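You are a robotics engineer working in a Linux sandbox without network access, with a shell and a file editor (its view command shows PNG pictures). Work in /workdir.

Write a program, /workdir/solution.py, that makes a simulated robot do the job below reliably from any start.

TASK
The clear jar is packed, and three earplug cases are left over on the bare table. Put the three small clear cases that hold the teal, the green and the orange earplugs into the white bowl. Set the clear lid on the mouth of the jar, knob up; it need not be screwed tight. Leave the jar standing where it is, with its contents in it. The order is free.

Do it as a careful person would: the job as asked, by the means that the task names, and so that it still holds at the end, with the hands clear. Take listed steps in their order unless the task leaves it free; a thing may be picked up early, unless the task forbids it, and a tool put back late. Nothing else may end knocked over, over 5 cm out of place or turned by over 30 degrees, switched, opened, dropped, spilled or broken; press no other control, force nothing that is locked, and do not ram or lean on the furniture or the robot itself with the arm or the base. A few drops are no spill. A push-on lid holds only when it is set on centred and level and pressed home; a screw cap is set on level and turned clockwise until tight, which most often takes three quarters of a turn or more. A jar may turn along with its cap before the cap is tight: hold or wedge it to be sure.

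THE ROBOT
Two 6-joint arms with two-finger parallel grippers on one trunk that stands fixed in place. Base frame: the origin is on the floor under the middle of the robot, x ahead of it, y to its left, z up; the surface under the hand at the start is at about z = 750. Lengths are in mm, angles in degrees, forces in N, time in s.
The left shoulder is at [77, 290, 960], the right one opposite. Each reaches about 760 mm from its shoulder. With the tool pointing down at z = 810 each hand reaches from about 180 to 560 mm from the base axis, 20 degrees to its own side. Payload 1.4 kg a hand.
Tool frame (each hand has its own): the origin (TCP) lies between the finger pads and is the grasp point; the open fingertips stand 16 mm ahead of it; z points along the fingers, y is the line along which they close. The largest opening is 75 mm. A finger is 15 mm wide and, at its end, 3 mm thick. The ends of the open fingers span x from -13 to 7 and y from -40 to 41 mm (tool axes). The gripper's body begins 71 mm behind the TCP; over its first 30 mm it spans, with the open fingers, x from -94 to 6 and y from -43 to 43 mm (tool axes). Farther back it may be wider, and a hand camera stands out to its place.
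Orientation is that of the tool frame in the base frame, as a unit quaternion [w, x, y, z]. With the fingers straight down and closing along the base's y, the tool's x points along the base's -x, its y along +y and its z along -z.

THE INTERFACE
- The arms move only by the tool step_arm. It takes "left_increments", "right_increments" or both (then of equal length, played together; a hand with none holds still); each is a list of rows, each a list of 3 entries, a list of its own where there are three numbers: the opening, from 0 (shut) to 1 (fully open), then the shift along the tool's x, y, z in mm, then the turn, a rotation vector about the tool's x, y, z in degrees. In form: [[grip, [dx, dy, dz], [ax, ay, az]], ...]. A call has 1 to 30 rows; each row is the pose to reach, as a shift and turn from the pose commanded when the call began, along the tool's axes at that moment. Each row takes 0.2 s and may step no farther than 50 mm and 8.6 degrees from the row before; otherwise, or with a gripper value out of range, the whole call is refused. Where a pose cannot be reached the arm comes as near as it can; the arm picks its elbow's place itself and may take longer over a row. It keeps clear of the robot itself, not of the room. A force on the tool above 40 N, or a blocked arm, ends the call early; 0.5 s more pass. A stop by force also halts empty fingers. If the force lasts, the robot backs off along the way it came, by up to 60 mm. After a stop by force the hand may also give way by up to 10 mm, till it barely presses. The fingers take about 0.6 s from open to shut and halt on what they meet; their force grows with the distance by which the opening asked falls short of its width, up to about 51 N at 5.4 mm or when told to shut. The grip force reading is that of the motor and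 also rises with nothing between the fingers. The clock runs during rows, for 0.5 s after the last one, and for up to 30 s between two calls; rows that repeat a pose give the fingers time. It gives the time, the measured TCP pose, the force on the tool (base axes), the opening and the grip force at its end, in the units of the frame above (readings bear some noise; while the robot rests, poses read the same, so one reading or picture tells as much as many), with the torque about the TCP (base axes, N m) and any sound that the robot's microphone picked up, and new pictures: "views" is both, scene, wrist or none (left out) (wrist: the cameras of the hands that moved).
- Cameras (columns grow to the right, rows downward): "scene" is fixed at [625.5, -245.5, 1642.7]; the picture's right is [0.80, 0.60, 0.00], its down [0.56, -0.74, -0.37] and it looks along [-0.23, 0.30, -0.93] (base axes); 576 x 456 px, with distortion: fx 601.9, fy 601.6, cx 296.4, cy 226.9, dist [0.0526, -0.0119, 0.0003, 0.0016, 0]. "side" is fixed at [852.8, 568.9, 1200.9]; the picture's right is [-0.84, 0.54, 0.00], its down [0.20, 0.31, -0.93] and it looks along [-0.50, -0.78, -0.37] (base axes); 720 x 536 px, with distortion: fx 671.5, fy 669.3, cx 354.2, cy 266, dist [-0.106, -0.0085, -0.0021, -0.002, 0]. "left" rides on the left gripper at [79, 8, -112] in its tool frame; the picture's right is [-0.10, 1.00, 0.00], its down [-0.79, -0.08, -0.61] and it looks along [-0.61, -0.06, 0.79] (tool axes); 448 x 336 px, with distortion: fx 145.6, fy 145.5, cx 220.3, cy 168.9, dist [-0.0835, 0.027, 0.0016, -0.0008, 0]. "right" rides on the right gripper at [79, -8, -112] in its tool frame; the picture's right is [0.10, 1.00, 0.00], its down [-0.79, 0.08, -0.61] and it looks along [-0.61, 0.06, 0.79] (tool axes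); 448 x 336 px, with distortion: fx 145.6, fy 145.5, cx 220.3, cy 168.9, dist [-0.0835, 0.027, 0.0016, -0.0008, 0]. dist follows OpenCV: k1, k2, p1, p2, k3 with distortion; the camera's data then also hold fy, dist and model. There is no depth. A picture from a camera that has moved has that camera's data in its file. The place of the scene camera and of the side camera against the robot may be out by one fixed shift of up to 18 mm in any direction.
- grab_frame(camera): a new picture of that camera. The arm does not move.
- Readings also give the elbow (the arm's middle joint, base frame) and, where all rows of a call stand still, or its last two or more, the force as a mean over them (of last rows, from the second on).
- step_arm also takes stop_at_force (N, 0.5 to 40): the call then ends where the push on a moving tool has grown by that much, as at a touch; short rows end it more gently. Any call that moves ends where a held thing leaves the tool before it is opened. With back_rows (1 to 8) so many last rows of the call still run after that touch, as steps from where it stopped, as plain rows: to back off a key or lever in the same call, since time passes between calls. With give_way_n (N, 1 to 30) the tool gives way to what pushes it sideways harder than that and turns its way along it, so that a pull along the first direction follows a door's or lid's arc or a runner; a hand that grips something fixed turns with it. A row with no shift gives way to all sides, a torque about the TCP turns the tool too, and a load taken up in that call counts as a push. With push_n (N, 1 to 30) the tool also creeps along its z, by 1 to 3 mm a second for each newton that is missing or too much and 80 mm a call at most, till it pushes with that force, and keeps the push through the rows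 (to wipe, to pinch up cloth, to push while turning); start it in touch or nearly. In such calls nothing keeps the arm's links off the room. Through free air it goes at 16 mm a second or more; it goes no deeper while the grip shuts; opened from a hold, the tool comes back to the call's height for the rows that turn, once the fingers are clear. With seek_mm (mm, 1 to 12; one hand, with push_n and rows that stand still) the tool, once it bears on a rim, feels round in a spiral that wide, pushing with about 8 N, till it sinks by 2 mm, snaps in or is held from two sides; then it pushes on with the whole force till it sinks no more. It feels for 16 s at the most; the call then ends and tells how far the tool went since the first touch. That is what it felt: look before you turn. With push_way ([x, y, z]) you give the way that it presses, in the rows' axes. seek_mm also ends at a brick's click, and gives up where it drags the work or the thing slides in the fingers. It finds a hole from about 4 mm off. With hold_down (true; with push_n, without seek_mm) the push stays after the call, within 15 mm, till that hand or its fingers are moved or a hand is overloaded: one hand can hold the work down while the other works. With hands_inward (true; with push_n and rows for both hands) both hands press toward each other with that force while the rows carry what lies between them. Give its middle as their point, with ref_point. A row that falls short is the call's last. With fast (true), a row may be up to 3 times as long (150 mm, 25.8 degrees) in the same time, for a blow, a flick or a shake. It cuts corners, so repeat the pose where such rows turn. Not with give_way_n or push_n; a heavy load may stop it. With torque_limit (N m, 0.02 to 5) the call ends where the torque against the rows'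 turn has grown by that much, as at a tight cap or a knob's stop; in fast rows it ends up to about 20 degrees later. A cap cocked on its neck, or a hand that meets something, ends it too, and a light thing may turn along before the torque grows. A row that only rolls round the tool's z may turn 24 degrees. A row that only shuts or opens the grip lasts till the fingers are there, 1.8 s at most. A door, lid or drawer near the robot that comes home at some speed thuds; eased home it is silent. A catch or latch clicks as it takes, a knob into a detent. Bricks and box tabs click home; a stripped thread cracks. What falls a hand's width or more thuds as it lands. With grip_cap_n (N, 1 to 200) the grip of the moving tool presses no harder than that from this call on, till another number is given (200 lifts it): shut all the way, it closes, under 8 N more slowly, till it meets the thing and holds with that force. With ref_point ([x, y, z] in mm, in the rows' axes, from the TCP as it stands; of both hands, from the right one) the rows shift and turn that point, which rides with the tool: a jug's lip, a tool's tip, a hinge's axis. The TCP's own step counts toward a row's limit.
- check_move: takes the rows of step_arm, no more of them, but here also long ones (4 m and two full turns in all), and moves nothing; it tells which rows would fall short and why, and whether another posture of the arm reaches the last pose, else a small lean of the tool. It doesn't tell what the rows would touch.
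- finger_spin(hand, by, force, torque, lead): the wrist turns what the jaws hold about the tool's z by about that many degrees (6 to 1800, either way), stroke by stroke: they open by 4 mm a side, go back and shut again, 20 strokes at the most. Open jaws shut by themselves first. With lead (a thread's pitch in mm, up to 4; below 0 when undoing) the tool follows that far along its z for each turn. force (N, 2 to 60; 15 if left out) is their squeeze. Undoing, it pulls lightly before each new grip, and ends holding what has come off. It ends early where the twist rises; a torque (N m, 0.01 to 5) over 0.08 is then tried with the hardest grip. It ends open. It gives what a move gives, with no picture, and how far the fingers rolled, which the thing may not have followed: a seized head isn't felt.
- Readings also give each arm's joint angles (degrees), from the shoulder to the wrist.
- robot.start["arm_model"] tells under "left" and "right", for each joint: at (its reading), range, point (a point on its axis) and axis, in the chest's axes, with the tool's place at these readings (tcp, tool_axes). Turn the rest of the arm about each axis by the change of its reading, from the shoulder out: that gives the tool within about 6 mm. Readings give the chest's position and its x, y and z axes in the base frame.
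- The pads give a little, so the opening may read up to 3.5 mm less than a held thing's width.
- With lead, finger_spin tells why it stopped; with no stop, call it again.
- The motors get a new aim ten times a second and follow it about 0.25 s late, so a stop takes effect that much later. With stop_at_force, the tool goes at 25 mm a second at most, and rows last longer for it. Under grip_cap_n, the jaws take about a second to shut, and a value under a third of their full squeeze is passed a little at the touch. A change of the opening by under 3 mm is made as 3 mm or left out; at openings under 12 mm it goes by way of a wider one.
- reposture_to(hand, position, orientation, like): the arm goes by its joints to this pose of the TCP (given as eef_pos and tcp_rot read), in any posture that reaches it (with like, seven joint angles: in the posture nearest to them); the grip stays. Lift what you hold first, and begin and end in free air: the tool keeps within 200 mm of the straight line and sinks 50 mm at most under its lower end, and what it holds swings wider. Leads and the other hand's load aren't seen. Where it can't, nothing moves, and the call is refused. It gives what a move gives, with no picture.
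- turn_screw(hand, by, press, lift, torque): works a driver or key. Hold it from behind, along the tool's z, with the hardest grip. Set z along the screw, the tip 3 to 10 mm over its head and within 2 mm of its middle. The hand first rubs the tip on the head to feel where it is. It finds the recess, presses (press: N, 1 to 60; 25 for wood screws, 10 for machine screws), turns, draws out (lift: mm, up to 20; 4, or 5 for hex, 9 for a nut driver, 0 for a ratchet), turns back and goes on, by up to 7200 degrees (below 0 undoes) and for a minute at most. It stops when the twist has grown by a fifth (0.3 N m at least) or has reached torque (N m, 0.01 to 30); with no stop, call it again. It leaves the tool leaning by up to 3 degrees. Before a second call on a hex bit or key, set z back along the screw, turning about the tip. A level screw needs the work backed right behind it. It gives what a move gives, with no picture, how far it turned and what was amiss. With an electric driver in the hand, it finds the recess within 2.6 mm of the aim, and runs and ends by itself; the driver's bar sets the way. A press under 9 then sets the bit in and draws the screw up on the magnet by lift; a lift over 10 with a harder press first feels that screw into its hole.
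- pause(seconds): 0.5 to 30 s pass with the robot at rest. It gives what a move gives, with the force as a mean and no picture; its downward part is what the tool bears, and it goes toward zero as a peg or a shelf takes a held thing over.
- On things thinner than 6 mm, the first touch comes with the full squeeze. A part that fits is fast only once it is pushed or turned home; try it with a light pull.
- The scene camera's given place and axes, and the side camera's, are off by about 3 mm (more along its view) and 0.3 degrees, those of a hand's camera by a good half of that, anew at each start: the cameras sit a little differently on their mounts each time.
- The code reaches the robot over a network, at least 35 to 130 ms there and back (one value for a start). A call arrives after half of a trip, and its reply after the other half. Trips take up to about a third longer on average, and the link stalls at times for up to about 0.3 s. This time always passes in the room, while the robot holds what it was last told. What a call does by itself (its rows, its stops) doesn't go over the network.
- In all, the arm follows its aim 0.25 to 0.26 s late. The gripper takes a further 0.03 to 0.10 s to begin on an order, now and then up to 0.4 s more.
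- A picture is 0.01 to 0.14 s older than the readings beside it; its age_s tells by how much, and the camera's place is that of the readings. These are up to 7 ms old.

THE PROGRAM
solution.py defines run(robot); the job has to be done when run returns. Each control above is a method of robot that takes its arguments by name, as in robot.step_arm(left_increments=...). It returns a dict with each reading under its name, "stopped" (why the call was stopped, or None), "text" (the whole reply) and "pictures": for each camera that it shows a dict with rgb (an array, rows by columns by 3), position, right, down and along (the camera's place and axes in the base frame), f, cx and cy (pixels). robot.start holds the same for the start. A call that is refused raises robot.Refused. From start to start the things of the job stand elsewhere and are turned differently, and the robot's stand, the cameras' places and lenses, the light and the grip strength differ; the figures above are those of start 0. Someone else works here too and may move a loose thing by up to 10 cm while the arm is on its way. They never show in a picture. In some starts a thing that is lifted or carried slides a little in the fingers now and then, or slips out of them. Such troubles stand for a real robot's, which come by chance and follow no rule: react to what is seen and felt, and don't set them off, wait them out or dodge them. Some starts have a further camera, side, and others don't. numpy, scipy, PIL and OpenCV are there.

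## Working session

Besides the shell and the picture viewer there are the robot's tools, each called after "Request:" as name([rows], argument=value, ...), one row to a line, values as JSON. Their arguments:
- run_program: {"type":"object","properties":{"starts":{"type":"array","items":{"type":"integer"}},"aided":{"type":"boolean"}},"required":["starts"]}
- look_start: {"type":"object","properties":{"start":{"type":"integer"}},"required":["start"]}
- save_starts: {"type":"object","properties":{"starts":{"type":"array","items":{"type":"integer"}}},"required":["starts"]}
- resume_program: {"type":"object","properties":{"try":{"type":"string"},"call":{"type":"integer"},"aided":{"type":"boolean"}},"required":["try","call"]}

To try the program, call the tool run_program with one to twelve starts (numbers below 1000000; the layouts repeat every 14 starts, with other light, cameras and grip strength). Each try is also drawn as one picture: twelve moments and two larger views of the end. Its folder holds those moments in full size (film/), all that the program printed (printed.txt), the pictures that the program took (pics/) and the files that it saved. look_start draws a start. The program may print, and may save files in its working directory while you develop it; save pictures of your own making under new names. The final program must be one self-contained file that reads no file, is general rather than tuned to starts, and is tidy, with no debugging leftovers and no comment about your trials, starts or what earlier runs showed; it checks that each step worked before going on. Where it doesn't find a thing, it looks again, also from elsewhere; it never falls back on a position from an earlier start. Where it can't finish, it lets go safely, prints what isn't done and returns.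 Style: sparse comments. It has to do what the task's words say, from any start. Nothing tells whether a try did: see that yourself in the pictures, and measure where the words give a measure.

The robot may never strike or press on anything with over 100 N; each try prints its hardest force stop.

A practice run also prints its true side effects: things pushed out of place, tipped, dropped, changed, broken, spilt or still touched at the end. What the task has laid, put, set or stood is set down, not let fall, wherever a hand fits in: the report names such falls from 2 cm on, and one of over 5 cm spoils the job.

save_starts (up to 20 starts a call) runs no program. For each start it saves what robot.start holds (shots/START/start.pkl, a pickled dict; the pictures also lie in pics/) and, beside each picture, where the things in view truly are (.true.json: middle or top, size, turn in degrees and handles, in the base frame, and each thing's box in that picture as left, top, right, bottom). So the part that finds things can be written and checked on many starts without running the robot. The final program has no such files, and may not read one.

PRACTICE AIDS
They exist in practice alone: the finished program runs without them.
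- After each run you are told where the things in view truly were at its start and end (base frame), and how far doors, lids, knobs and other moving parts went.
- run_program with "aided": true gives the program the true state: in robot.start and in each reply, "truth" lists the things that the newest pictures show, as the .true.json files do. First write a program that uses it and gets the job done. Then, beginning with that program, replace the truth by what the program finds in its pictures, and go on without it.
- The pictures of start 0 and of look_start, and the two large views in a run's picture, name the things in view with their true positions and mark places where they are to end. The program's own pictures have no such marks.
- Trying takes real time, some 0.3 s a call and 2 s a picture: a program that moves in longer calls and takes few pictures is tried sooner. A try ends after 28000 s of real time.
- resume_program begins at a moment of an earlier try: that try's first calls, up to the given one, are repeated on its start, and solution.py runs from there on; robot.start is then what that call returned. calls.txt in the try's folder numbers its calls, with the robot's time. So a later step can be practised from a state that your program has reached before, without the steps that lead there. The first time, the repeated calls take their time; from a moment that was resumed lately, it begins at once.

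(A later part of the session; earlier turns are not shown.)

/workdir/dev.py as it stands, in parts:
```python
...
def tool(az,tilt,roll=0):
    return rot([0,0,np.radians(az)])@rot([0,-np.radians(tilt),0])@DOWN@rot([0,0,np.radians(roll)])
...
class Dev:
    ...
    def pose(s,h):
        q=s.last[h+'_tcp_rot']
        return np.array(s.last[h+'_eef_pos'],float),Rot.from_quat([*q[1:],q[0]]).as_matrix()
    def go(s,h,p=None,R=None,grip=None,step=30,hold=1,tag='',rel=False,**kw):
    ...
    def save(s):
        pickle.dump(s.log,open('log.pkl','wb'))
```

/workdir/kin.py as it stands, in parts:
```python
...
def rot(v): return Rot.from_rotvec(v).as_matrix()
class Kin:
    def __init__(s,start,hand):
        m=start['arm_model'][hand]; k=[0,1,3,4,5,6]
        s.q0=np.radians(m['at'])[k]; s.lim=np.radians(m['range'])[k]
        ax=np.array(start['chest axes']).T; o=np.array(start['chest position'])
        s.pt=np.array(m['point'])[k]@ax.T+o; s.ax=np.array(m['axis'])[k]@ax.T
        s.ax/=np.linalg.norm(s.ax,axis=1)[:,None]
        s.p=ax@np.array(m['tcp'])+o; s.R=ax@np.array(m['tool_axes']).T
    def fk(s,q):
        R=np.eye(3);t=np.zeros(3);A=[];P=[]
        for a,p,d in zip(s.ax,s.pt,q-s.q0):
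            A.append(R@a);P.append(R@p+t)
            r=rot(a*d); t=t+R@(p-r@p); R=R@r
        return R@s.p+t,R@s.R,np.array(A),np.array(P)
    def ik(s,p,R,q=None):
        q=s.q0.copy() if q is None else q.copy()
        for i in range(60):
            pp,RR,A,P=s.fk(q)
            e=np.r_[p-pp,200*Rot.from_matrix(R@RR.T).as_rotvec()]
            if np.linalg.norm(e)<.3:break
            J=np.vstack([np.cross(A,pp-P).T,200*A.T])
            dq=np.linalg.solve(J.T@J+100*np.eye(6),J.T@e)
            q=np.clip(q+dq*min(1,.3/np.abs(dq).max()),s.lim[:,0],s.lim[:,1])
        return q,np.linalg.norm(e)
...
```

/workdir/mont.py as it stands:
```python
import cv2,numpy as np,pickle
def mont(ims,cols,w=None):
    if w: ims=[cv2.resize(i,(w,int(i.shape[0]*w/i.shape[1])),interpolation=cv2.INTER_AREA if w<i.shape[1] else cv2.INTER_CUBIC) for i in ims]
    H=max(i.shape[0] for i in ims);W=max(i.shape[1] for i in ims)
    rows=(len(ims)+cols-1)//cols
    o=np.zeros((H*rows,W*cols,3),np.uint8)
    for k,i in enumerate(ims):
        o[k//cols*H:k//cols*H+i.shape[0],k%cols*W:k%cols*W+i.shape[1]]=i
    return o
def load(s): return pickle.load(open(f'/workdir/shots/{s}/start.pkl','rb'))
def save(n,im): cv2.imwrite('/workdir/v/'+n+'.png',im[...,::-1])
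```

View /workdir/v/a.png

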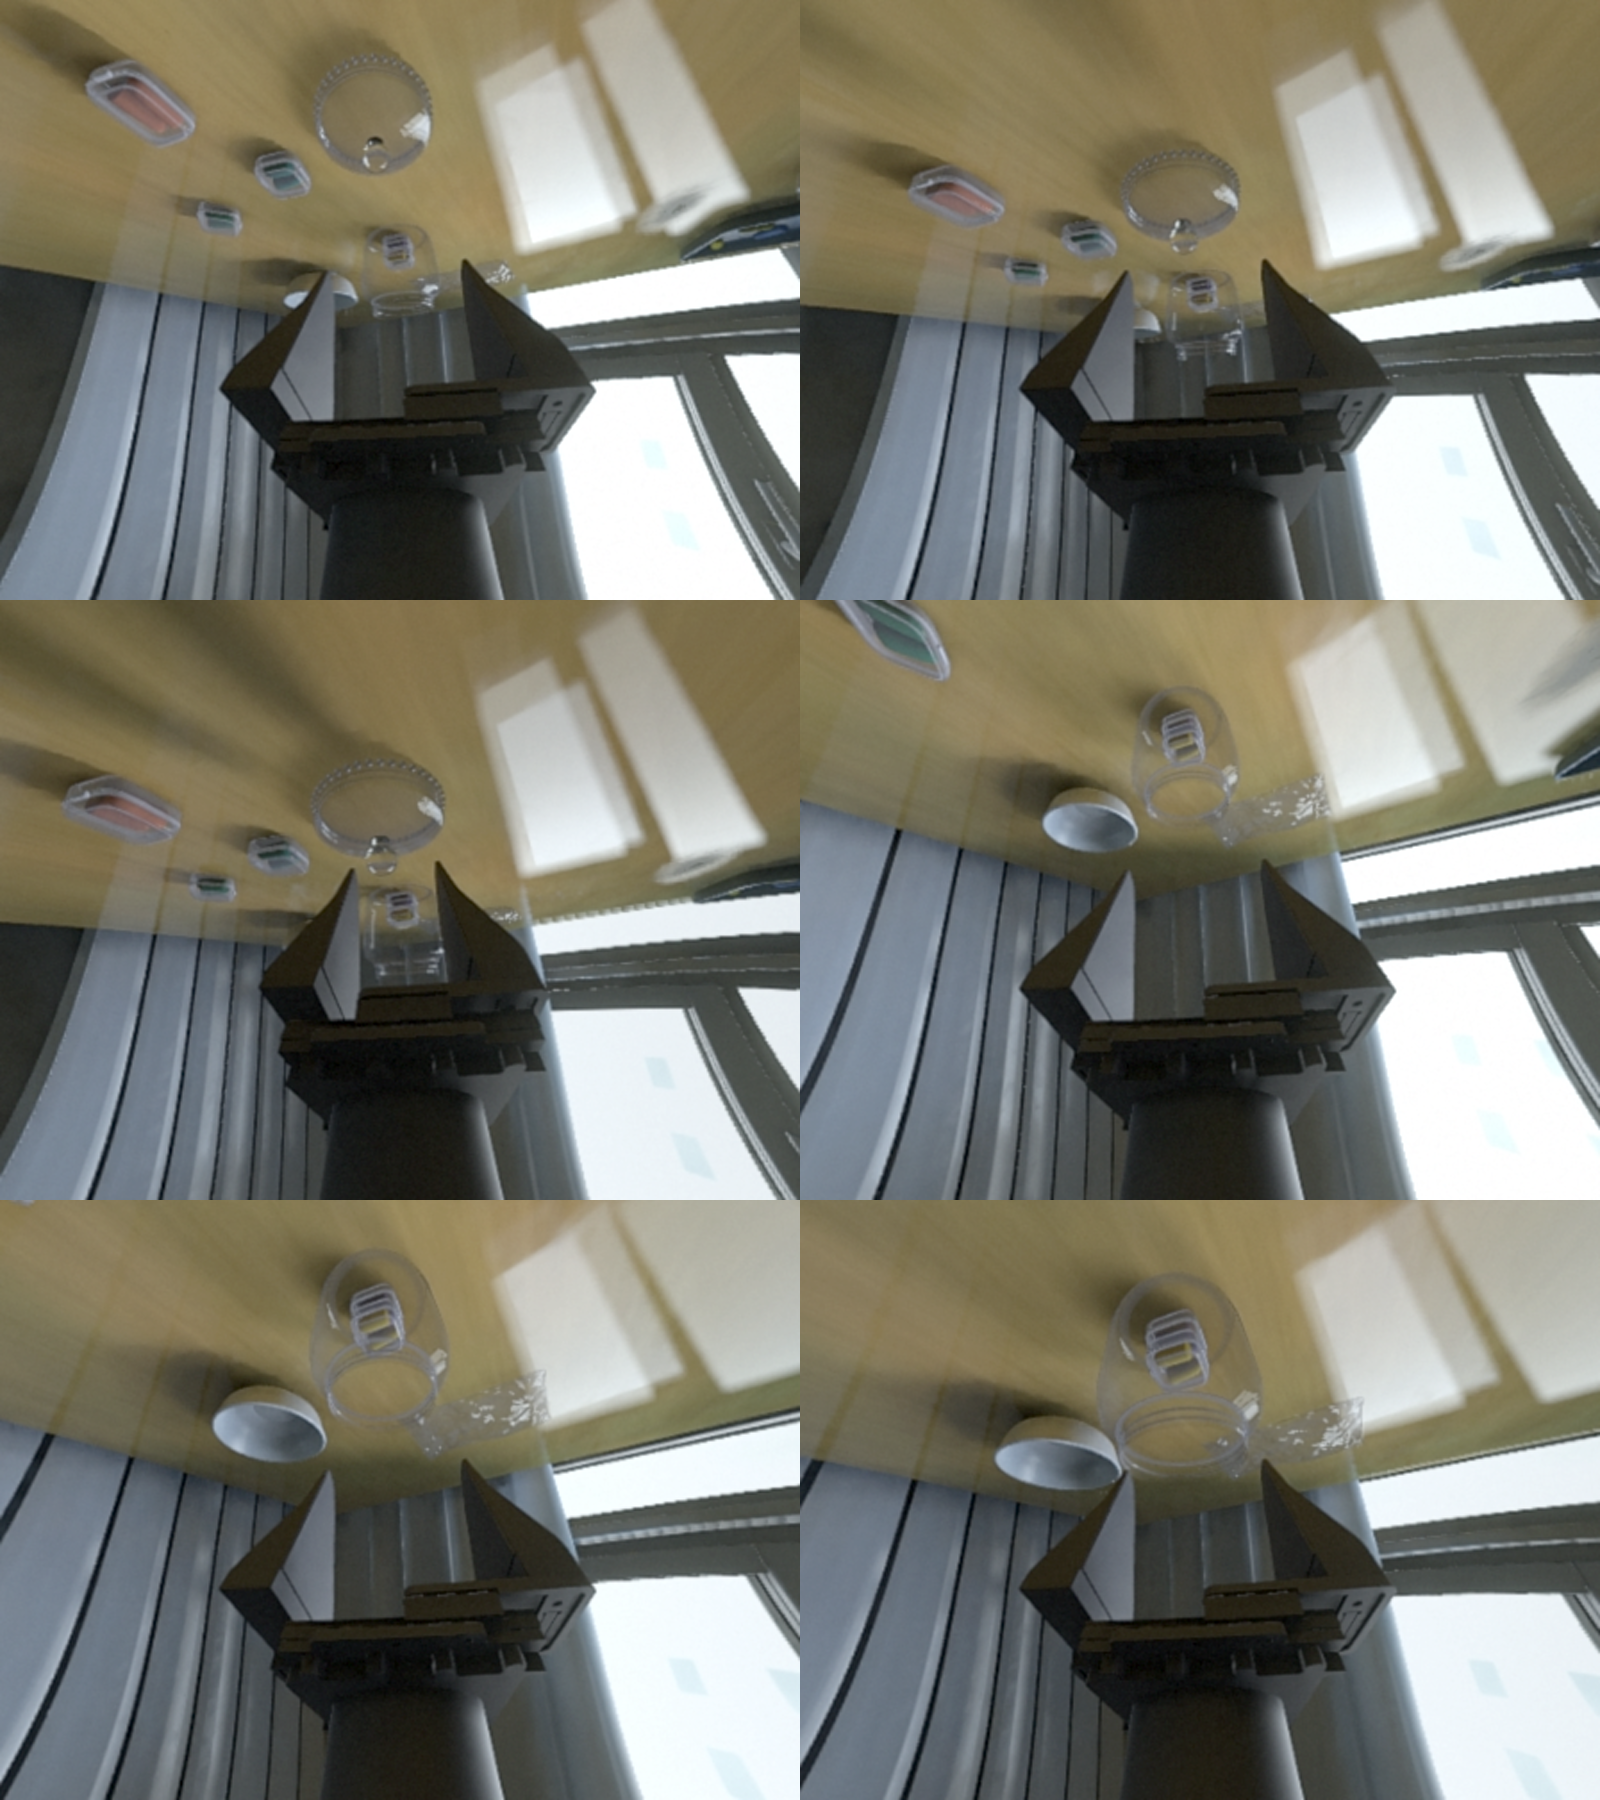

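```bash
cd /workdir; cat > cam.py <<'E'
import numpy as np,cv2
from scipy.spatial.transform import Rotation as Rot
class Cam:
    def __init__(s,p):
        s.rgb=p['rgb'];s.o=np.array(p['position'],float)
        s.R=Rot.from_matrix(np.array([p['right'],p['down'],p['along']]).T).as_matrix()
        s.f=np.array([p['f'],p.get('fy',p['f'])]);s.c=np.array([p['cx'],p['cy']]);s.d=np.array(p.get('dist',[0]*5),float)
    def proj(s,P):
        c=(np.asarray(P)-s.o)@s.R; x=c[...,0]/c[...,2];y=c[...,1]/c[...,2];r=x*x+y*y
        k1,k2,p1,p2,k3=s.d;g=1+r*(k1+r*(k2+r*k3))
        return np.stack([x*g+2*p1*x*y+p2*(r+2*x*x),y*g+p1*(r+2*y*y)+2*p2*x*y],-1)*s.f+s.c
def ring(c,r,z,n=90):
    a=np.linspace(0,2*np.pi,n,endpoint=False)
    return np.c_[c[0]+r*np.cos(a),c[1]+r*np.sin(a),np.full(n,z)]
def draw(im,uv,k,col=(255,0,0)):
    for u in uv:
        if np.abs(u).max()<2000: cv2.circle(im,tuple(np.round((u+.5)*k-.5).astype(int).tolist()),1,col,-1)
E
python3 -c "
from mont import *
from cam import *
from kin import *
np.set_printoptions(precision=2,suppress=True,linewidth=200)
L=pickle.load(open('runs/002_start0/log.pkl','rb'))
out=[]
for t,r in L[1:]:
    if 'left' not in r.get('pictures',{}):continue
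    C=Cam(r['pictures']['left']);im=cv2.resize(C.rgb,None,fx=3,fy=3,interpolation=cv2.INTER_CUBIC)
    for c,rr,z in(((460,120),39.5,751),((460,120),1,786),((620,53),36,850),((620,53),38,751),((654,-113),59,796),((456,34),1,760),((459,-67),1,760),((374,14),1,760)):
        draw(im,C.proj(ring(c,rr,z,40)),3)
    out.append(im[:600,150:950])
save('a',mont([out[k] for k in (1,3,5,6)],2))
K=Kin(L[0][1],'left')
import re
T=[l for l in open('runs/002_start0/printed.txt') if ' left t ' in l]
from dev import tool
for l,(t,r) in zip(T,L[2:]):
    g=np.array(re.search(r'goal \[(.*?)\]',l).group(1).split(),float)
    q=np.radians(r['left_joint angles'])[[0,1,3,4,5,6]]
    qc,e=K.ik(g,tool(-24,40),q)
    print(t,np.degrees(qc),np.degrees(q-qc),K.fk(q)[0]-r['left_eef_pos'])
"
```

```text
hi [ 24.2  11.4 105.3  23.3  90.2   0.2] [ 0.2  0.  -0.4  0.5  0.3 -0. ] [-0.3 -0.7  0.1]
mid [ 24.2  16.8 115.5   7.7  90.2   0.2] [ 0.2 -1.  -0.2  0.5  0.3 -0. ] [-0.1 -0.6  0.4]
low [ 24.3  19.5 125.5  -5.   90.2   0.2] [ 0.2 -0.6 -0.4  0.4  0.4  0.1] [-0.3 -0.5 -0.1]
low2 [ 24.2  25.3 121.3  -6.6  90.2   0.2] [ 0.1 -0.5  0.2  0.8  0.4  0.1] [ 0.1 -0.1  0.1]
up [ 24.2  11.3 105.3  23.3  90.2   0.2] [-0.1  0.7  0.4 -0.2 -0.1 -0.2] [-0.2 -0.6  0. ]
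jar0 [23.7 37.1 68.6 34.3 89.8 -0.2] [ 0.2 -1.   0.8 -0.6  0.2 -0. ] [-0.3 -0.3  0.1]
jar1 [23.7 58.3 33.1 48.5 89.8 -0.2] [ 0.2 -2.1  2.9 -1.7  0.2 -0. ] [-0.3 -0.4 -0. ]
jar2 [23.7 56.1 48.8 35.1 89.8 -0.2] [ 0.1  1.4 -1.   0.3  0.1  0.1] [0.1 0.1 0.3]
small [23.7 56.4 48.2 35.4 89.8 -0.2] [ 0.1  1.  -0.2 -0.1  0.1  0.1] [-0.3 -0.3  0.4]
small [23.7 56.7 47.6 35.7 89.8 -0.2] [ 0.1  0.7  0.4 -0.3  0.1  0.1] [-0.3 -0.5 -0.3]
small [23.6 57.1 46.9 36.  89.8 -0.3] [ 0.1  0.2  0.3 -0.3  0.1  0.2] [0.  0.3 0.1]
small [23.6 57.5 46.2 36.3 89.7 -0.3] [ 0.1 -0.2  0.9 -0.6  0.2  0.2] [-0.1 -0.6 -0.4]
small [23.6 57.1 46.8 36.  89.8 -0.3] [ 0.1  0.2  0.3 -0.3  0.1  0.2] [-0.2 -0.5 -0.5]
small [23.7 56.8 47.5 35.7 89.8 -0.2] [ 0.   0.5 -0.5  0.1  0.1  0.1] [ 0.1 -0.2  0. ]
small [23.7 56.4 48.2 35.4 89.8 -0.2] [-0.   0.8 -0.2  0.2  0.1  0.1] [ 0.1 -0.   0.3]
small [23.7 56.1 48.8 35.1 89.8 -0.2] [ 0.1  0.8 -0.   0.3  0.1  0.1] [-0.3 -0.7 -0. ]
small [23.5 55.8 49.4 34.8 89.7 -0.3] [ 0.2  0.8 -0.   0.3  0.2  0.2] [-0.  -0.7  0.3]
small [23.4 55.5 49.9 34.6 89.6 -0.5] [ 0.1  1.  -0.2  0.3  0.3  0.3] [-0.4 -0.7 -0.5]
small [23.2 55.2 50.5 34.4 89.5 -0.6] [ 0.1  1.1 -0.3  0.3  0.3  0.3] [-0.1  0.1 -0. ]
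small [23.4 55.5 50.  34.6 89.6 -0.5] [0.  0.7 0.2 0.1 0.2 0.2] [-0.2 -0.2  0.4]
small [23.5 55.7 49.4 34.8 89.7 -0.3] [-0.   0.5  0.5 -0.1  0.2  0.1] [-0.2 -0.  -0.2]
small [23.7 56.  48.9 35.1 89.8 -0.2] [-0.1  0.2  0.9 -0.4  0.1 -0. ] [ 0.1 -0.1  0.3]
small [23.7 56.1 48.4 35.5 89.8 -0.2] [-0.1  0.   0.2 -0.2  0.1 -0. ] [-0.  -0.4  0. ]
small [23.7 56.  48.  36.  89.8 -0.2] [-0.1 -0.   0.4 -0.3  0.1 -0. ] [-0.3 -0.1  0.1]
small [23.7 56.  47.5 36.4 89.8 -0.2] [-0.1 -0.   0.6 -0.4  0.1 -0. ] [-0.1 -0.1  0.1]
small [23.7 56.  47.1 36.9 89.8 -0.2] [-0.1 -0.   0.6 -0.6  0.1 -0. ] [ 0.1 -0.3 -0.1]
small [23.7 56.  46.6 37.3 89.8 -0.2] [-0.1 -0.1  0.6 -0.4  0.1 -0. ] [-0.2  0.2  0. ]
small [23.7 56.1 47.  36.9 89.8 -0.2] [-0.2 -0.1  0.2 -0.  -0.  -0. ] [-0.1 -0.2 -0.2]
small [23.7 56.1 47.5 36.5 89.8 -0.2] [-0.1 -0.1 -0.2  0.3  0.1 -0. ] [-0.2 -0.  -0.1]
small [23.7 56.1 47.9 36.  89.8 -0.2] [-0.1  0.  -0.4  0.5  0.1 -0. ] [-0.2 -0.  -0.4]
small [23.7 56.1 48.4 35.6 89.8 -0.2] [-0.1  0.  -0.5  0.5  0.1 -0. ] [-0.   0.1 -0.1]
small [23.7 56.1 48.8 35.1 89.8 -0.2] [-0.1  0.1 -0.5  0.5  0.1 -0. ] [-0.1  0.2 -0.7]
jar0 [23.7 37.1 68.6 34.4 89.8 -0.2] [-0.2  0.9 -0.6  0.7  0.1  0. ] [ 0.3 -0.  -0.1]
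```

View /workdir/v/a.png

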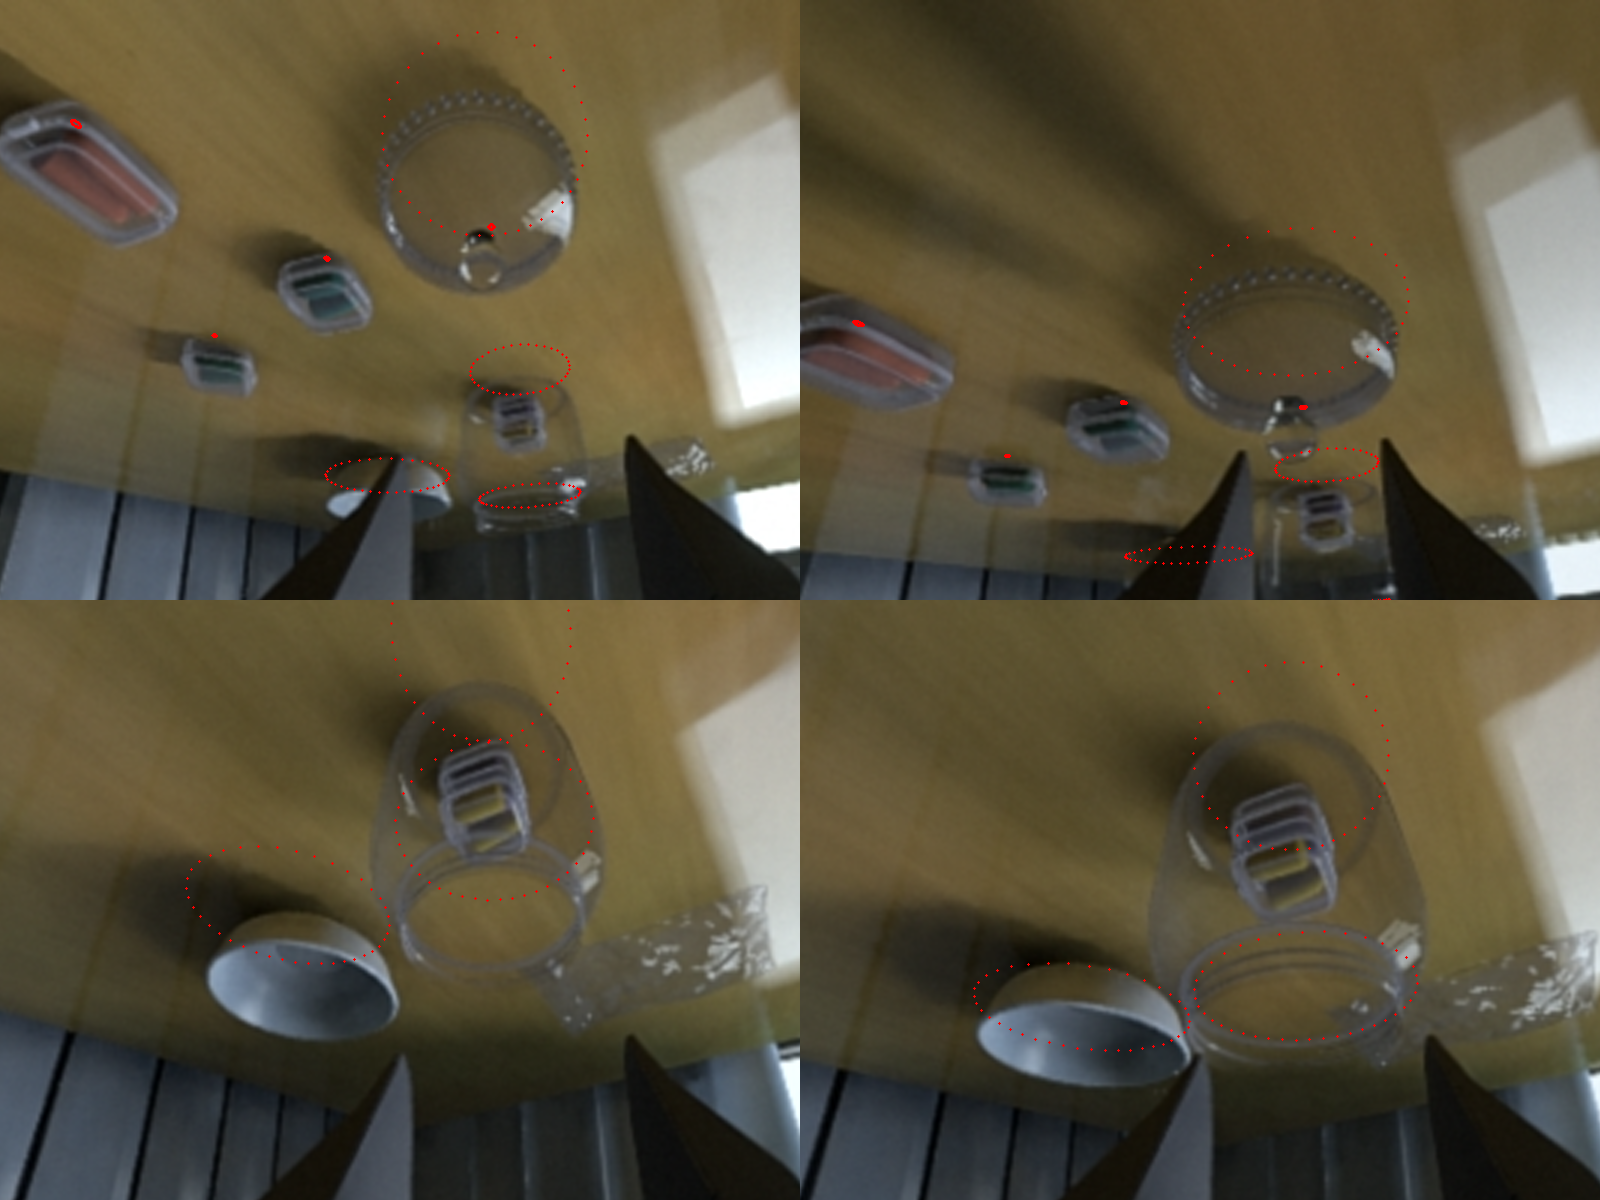

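```bash
cd /workdir; python3 -c "
from mont import *
L=pickle.load(open('runs/002_start0/log.pkl','rb'))
ims=[r['pictures']['left']['rgb'] for t,r in L[1:] if 'left' in r.get('pictures',{})]
out=[]
for im in (ims[3][50:180,140:300],ims[5][10:140,140:300],ims[6][30:160,140:300]):
    f=im.astype(np.float32)+2
    g=f[...,2]/(f[...,0]+f[...,1])*2
    l=np.log(f.sum(2))
    row=[np.clip(im*2.,0,255).astype(np.uint8)]
    for x in (g,l-cv2.GaussianBlur(l,(0,0),4)):
        lo,hi=np.percentile(x,[1,96]);row.append(np.repeat(np.clip((x-lo)/(hi-lo)*255,0,255).astype(np.uint8)[...,None],3,2))
    out+=row
save('a',mont(out,3,560))
"
```

```text
(no output)
```

View /workdir/v/a.png

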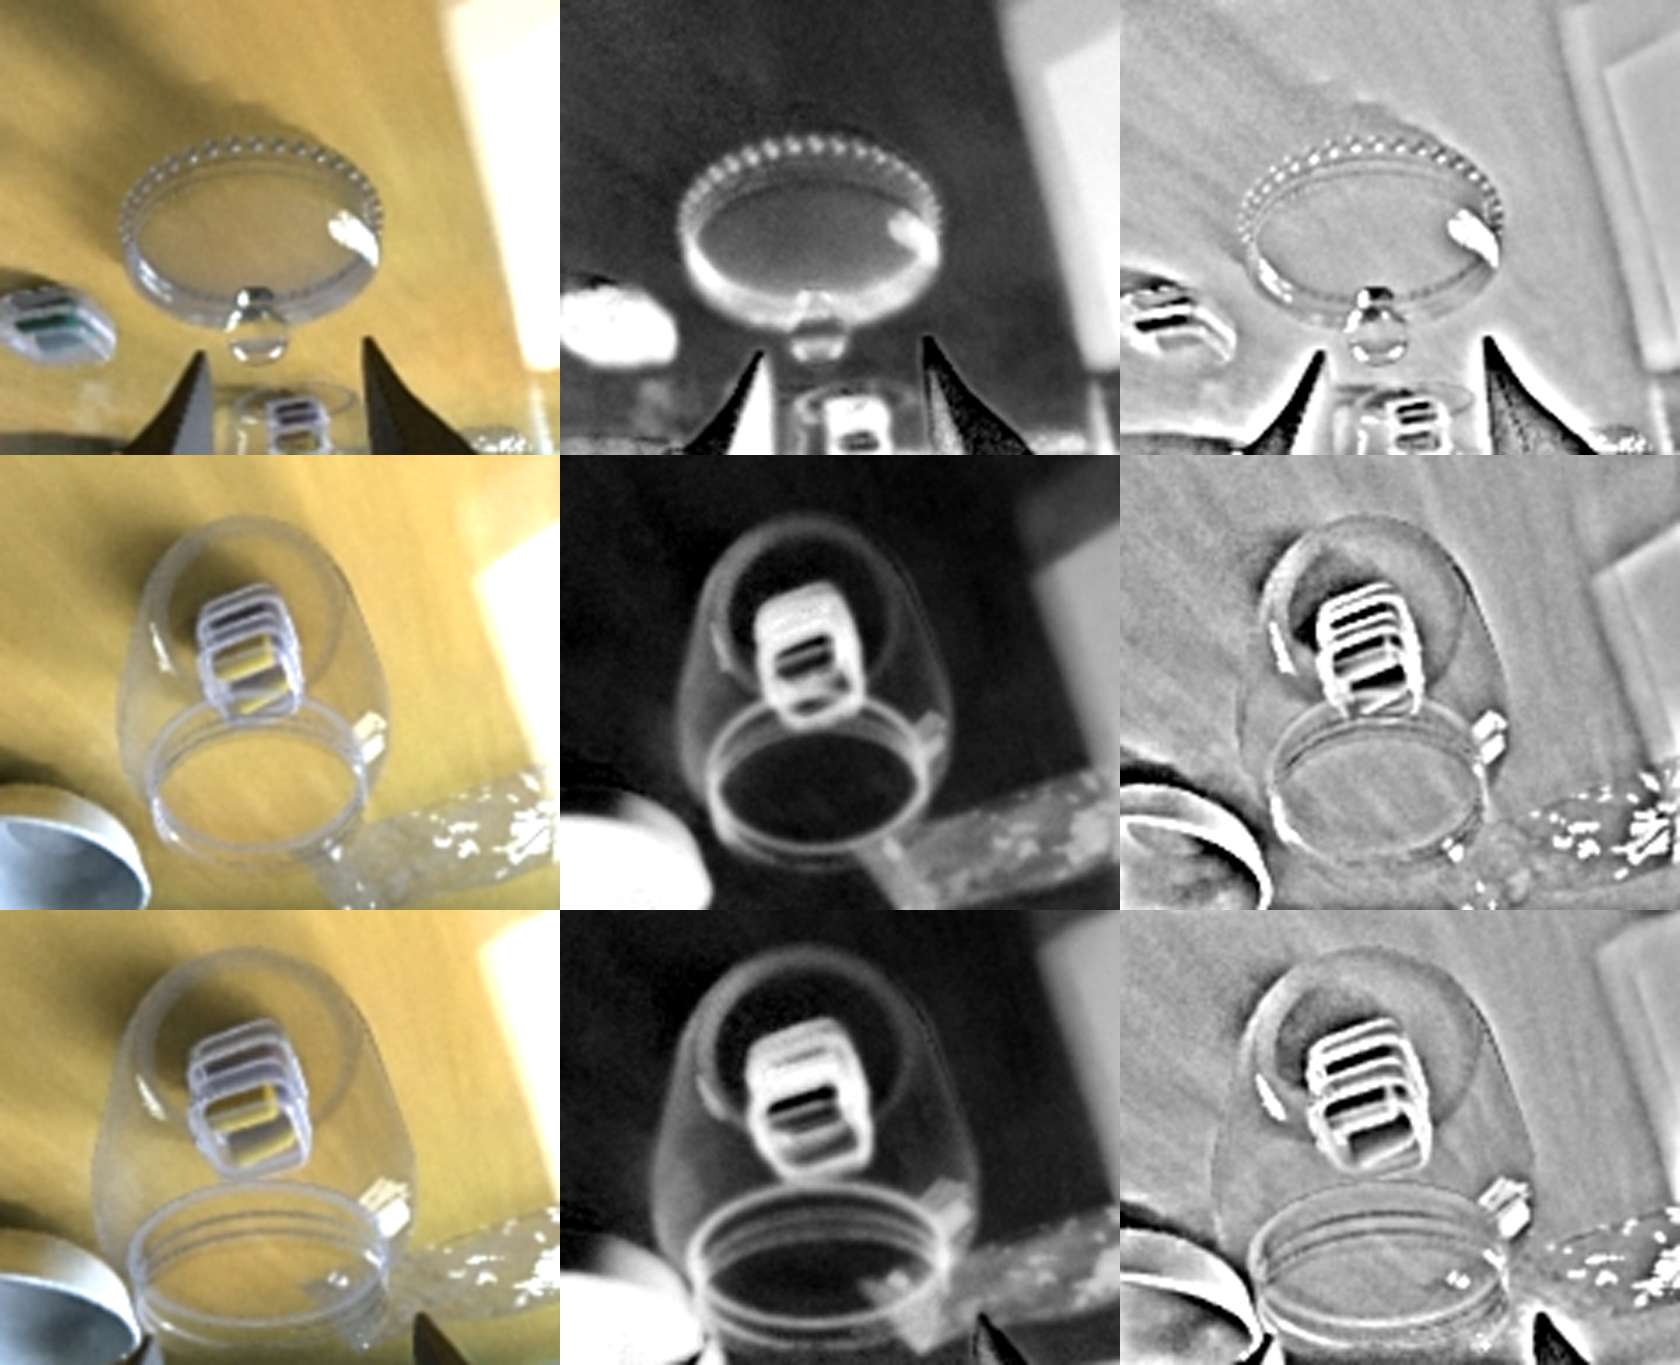

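```bash
cd /workdir; cat > tru.py <<'E'
import json,numpy as np
from mont import *
from cam import *
def truth(s):
    T={}
    for c in ('scene','side','left','right'):
        try: th=json.load(open(f'/workdir/shots/{s}/pics/000_{c}.true.json'))['things']
        except FileNotFoundError: continue
        for t in th:
            e=T.setdefault((t['name'],tuple(t['centre'])),dict(t,boxes={}))
            if 'box' in t:e['boxes'][c]=t['box']
    return list(T.values())
def get(T,n): return [t for t in T if t['name']==n]
E
python3 -c "
from tru import *
np.set_printoptions(precision=1,suppress=True,linewidth=200)
J=[(38,0.5),(42,4),(45,15),(48.5,45),(49.5,68),(48,76),(43,82),(37,86),(35,100)]
out=[]
for s in range(20):
    d=load(s);T=truth(s);line=[]
    for c in('scene','side'):
        C=Cam(d['pictures'][c]);e=[]
        for t in get(T,'earplug case'):
            if c in t['boxes']:
                b=np.array(t['boxes'][c]);e.append((b[:2]+b[2:])/2-C.proj(t['centre']))
        e=np.median(e,0);line.append(e*np.linalg.norm(C.o-t['centre'])/C.f[0])
        if c=='side' and s in(0,5,8):
          for n,prof in(('knobbed jar',J),('jar lid',[(38,1.5),(37,13),(4,25),(8.5,35.5)])):
            t=get(T,n)[0];k=6
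            f=C.rgb.astype(np.float32)+2;g=f[...,2]/(f[...,0]+f[...,1])*2
            b=t['boxes'][c];lo,hi=np.percentile(g[b[1]:b[3],b[0]:b[2]],[1,90])
            im=np.repeat(np.clip((g-lo)/(hi-lo)*220,0,255).astype(np.uint8)[...,None],3,2)
            im=cv2.resize(im,None,fx=k,fy=k,interpolation=cv2.INTER_CUBIC)
            for r,z in prof: draw(im,C.proj(ring(t['centre'],r,750+z,50))+e,k)
            out.append(im[b[1]*k:b[3]*k,b[0]*k:b[2]*k])
    print(s,line)
save('a',mont(out[::2]+out[1::2],3))
"
```

```text
0 [array([0.6, 7.6]), array([-2.6,  2. ])]
1 [array([ 4.5, -6. ]), array([2.1, 4.2])]
2 [array([4.5, 6.3]), array([5.3, 2.1])]
3 [array([-3.5, 10.1]), array([-5.9,  4.7])]
4 [array([ 5.8, -5.1]), array([2.4, 1.7])]
5 [array([13.1, -2.9]), array([ 5.7, 11.6])]
6 [array([-7.4,  1.5]), array([-5.3,  4.4])]
7 [array([-10.1,   3.1]), array([-3.1,  3. ])]
8 [array([-3.2,  0.7]), array([4.6, 3.9])]
9 [array([8. , 7.4]), array([8.2, 7. ])]
10 [array([-0.6, -3.6]), array([2.3, 3.9])]
11 [array([-1.2, -1.5]), array([3.8, 0.5])]
12 [array([-0.8,  2.2]), array([-8.9,  0.7])]
13 [array([ 6.5, -1.2]), array([-1.1,  3.7])]
14 [array([-2.1, -0.6]), array([1.1, 8.5])]
15 [array([-2.5, 12.7]), array([-2.3,  6.3])]
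16 [array([-0.6, -3.6]), array([1.1, 9.2])]
17 [array([12.4,  3.6]), array([-4. ,  3.4])]
18 [array([1.1, 0.9]), array([-5.5, -1.5])]
19 [array([-1.9,  4.2]), array([-3.8,  4.9])]
```

View /workdir/v/a.png

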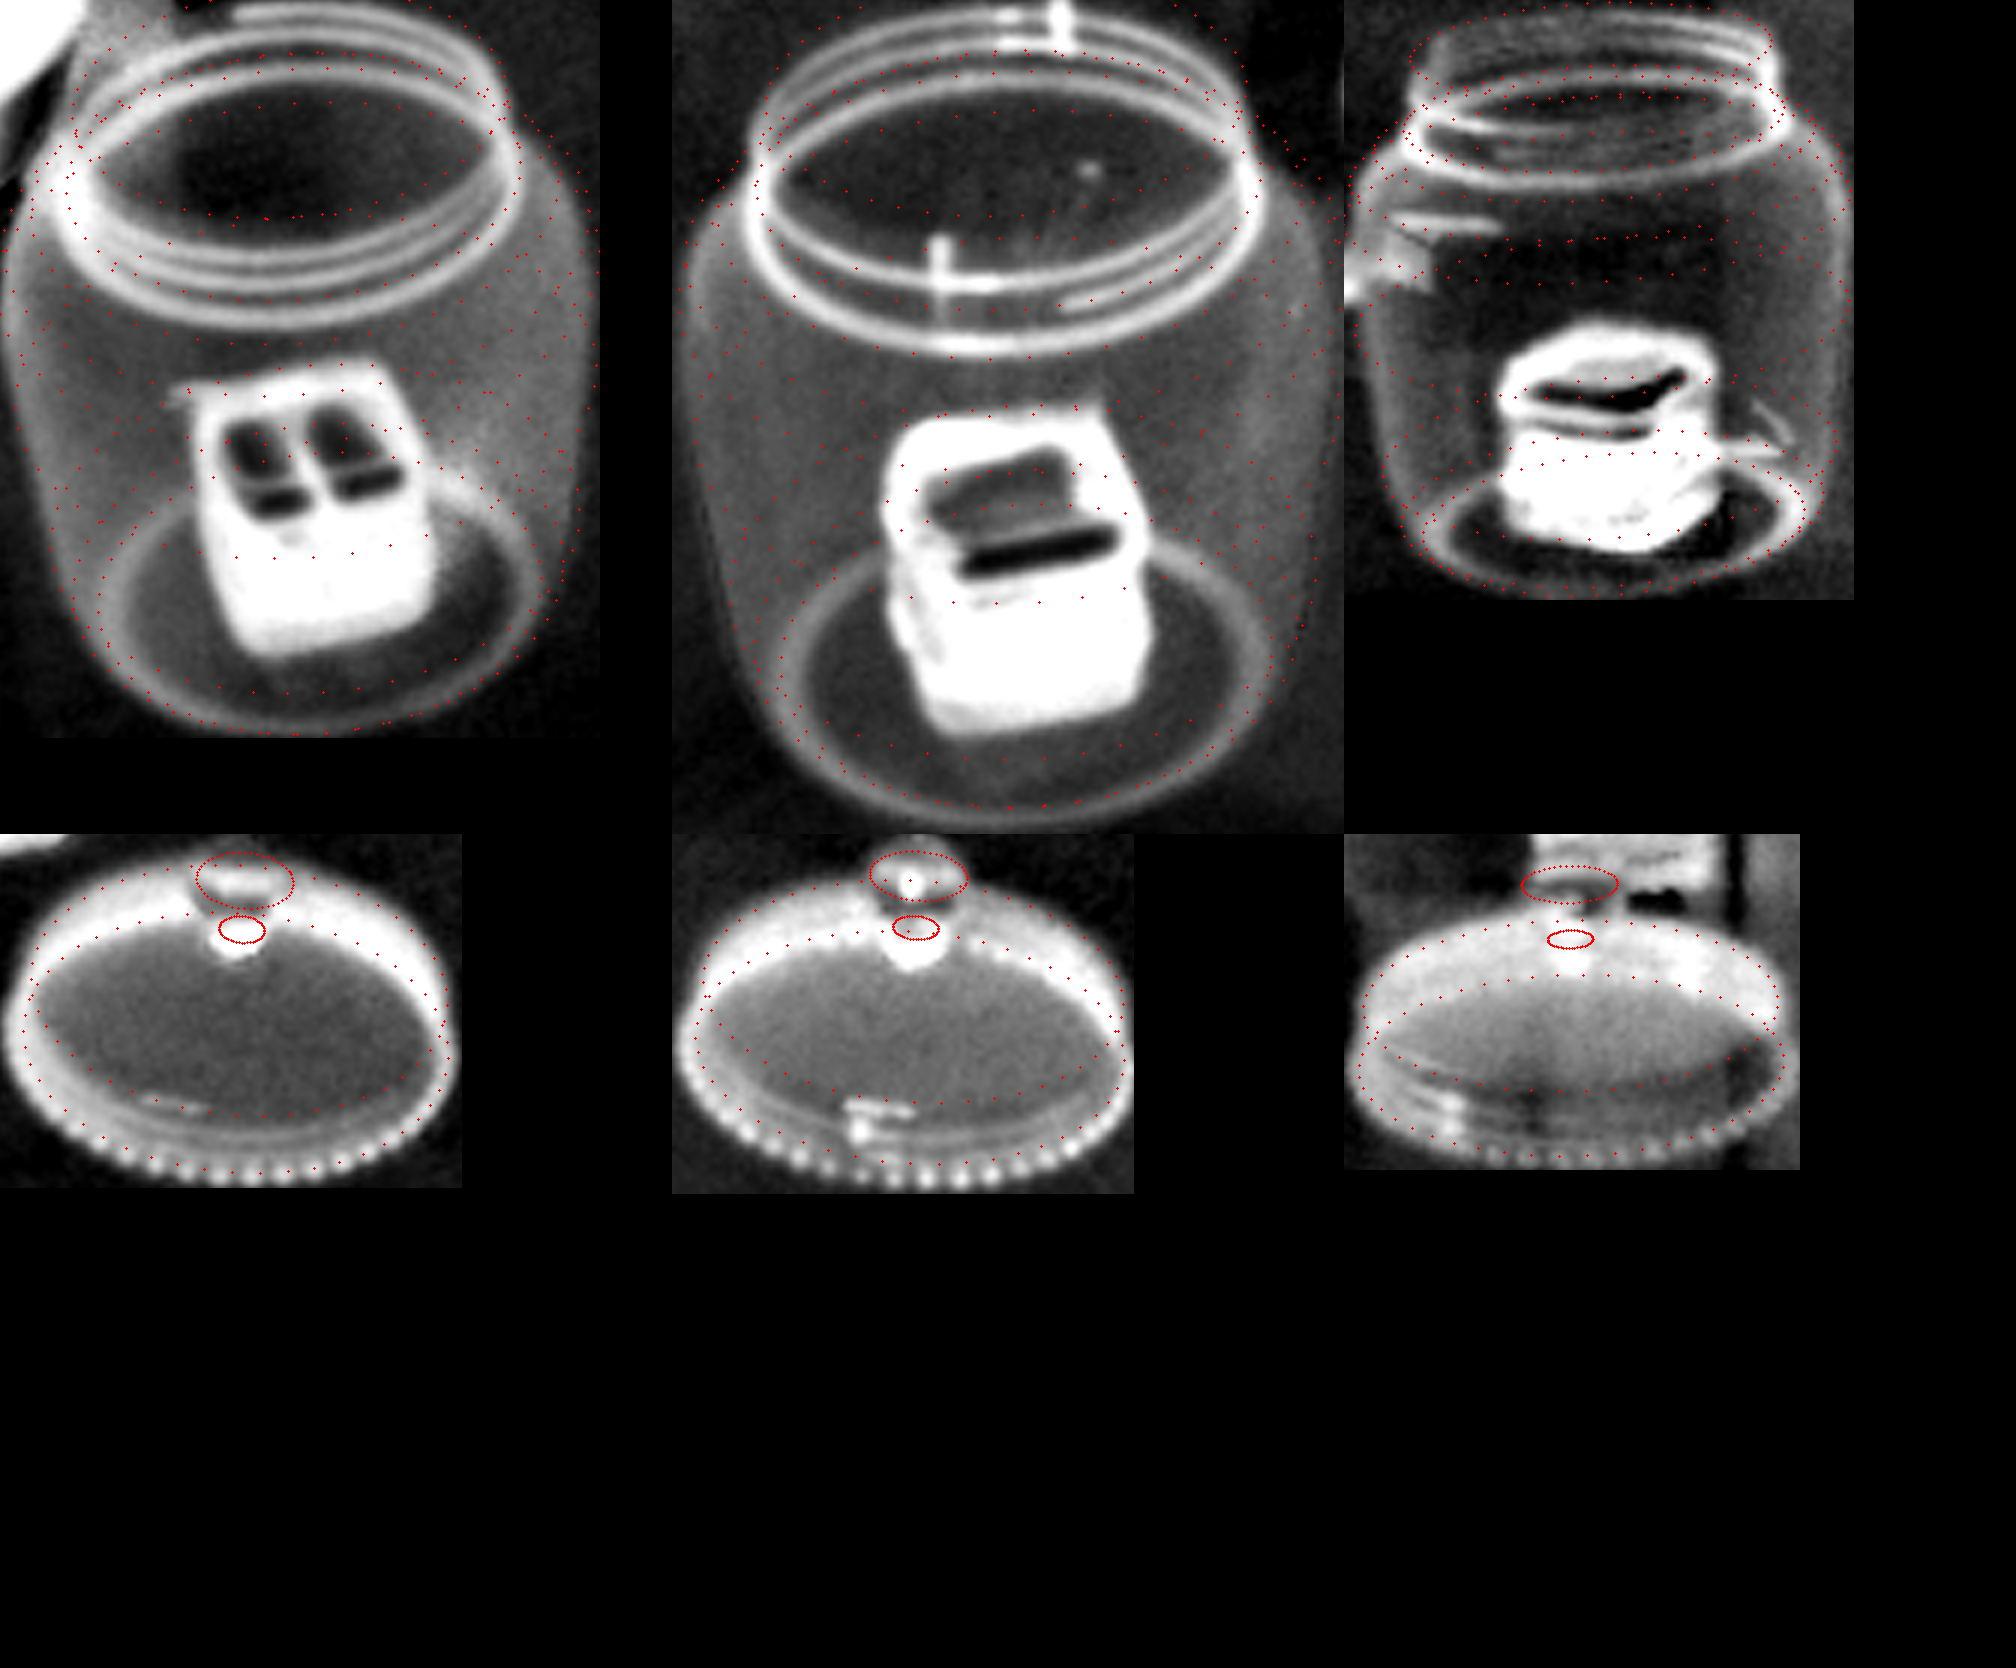

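```bash
cd /workdir; python3 - <<'E'
k=open('kin.py').read()
k=k[k.index('class Kin'):k.index('DOWN=')]
open('kin_c.py','w').write(k)
E
cat > e2.py <<'E'
BAND=np.radians([.12,.7,.35,.35,.12,.1])
def joints(D,h): return np.radians(D.last[h+'_joint angles'])[[0,1,3,4,5,6]]
def settle(D,K,h,p,R,tag,views='none',n=4,**kw):
    for i in range(n):
        pm,Rm=D.pose(h)
        if i and np.linalg.norm(pm-p)<1.2: break
        q=K.ik(pm,Rm,joints(D,h))[0];qs=K.ik(p,R,q)[0];lag=K.ik(*D.cmd[h],q)[0]-q
        e=qs-q;s=np.sign(e)
        d=np.where(np.abs(e)<np.radians(.06),lag,s*np.where((np.abs(e)<np.radians(2))&(i>0),np.maximum(s*lag,BAND),BAND))
        pc,Rc=K.fk(qs+d)[:2]
        D.go(h,pc,Rc,tag=tag,views='none',hold=2,**kw)
        print('   err',i,D.pose(h)[0]-p,'e',np.degrees(e).round(2).tolist(),'lag',np.degrees(K.ik(*D.cmd[h],q)[0]-joints(D,h)).round(2).tolist())
def snap(D,c,tag):
    r=dict(D.last);g=D.r.grab_frame(camera=c);r['pictures']=g['pictures'];r['truth']=g['truth'];D.pics.append((tag,c,r))
def run(robot):
    import sys
    sys.stdout=open('out.txt','w')
    D=Dev(robot);D.pics=[];K={h:Kin(robot.start,h) for h in('left','right')}
    D.go('right',[240,-280,1000],tool(0,0),tag='park',views='none')
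    D.go('left',[240,280,1000],tool(0,0),tag='park',views='none')
    snap(D,'scene','map');T=D.pics[-1][2]
    lid=np.array(D.truth('jar lid',T)[0]['centre']);jar=np.array(D.truth('knobbed jar',T)[0]['centre']);bowl=np.array(D.truth('bowl',T)[0]['centre'])
    def at(o,z,back=0): return np.array([o[0],o[1],z])-back*u
    u=np.zeros(3)
    def azim(h,p):
        d=p-K[h].pt[0];return np.degrees(np.arctan2(d[1],d[0]))
    h='right'
    for c in D.truth('earplug case',T):
        p=np.array(c['centre']);az=azim(h,p)
        roll=-((c['yaw']-90-az+90)%180-90)
        t=next(t for t in range(0,60,4) if K[h].ik(at(p,765),tool(az,t,roll))[1]<1)
        R=tool(az,t+2*(t>0),roll)
        D.go(h,at(p,930),R,tag='over',views='none')
        settle(D,K[h],h,at(p,870),R,'case_hi',n=1);snap(D,h,'case_hi')
        if np.linalg.norm((jar-p)[:2])>150:
            settle(D,K[h],h,at(p,810),R,'case_lo',grip=.85);snap(D,h,'case_lo')
        D.go(h,at(p,930),R,tag='over',views='none')
    az=azim(h,bowl);t=next(t for t in range(0,60,4) if K[h].ik(at(bowl,840),tool(az,t,0))[1]<1)+4;R=tool(az,t)
    D.go(h,at(bowl,900),R,tag='over',views='none')
    settle(D,K[h],h,at(bowl,840),R,'bowl',grip=.47);snap(D,h,'bowl');snap(D,'side','bowl') if 'side' in robot.start['pictures'] else 0
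    D.go(h,at(bowl,900),R,tag='over',views='none')
    D.go('right',[240,-280,1000],tool(0,0),tag='park',views='none')
    h='left';az=azim(h,jar);t=next(t for t in range(0,60,2) if K[h].ik(at(jar,940),tool(az,t,0))[1]<1)+4
    R=tool(az,t);u=np.array([np.cos(np.radians(az)),np.sin(np.radians(az)),0])
    D.go(h,at(lid,950),R,tag='over',views='none')
    settle(D,K[h],h,at(lid,870),R,'lid_hi',n=1);snap(D,h,'lid_hi')
    settle(D,K[h],h,at(lid,818,10),R,'lid_lo',grip=.6);snap(D,h,'lid_lo')
    D.go(h,at(lid,950),R,tag='over',views='none')
    settle(D,K[h],h,at(jar,940),R,'jar_hi',grip=.25);snap(D,h,'jar_hi')
    settle(D,K[h],h,at(jar,900),R,'jar_lo');snap(D,h,'jar_lo')
    if 'side' in robot.start['pictures']: snap(D,'side','jar_lo')
    pickle.dump((robot.start,D.pics),open('pics.pkl','wb'))
    sys.stdout.close();sys.stdout=sys.__stdout__
E
cat dev.py kin_c.py e2.py > solution.py
```

```text
(no output)
```

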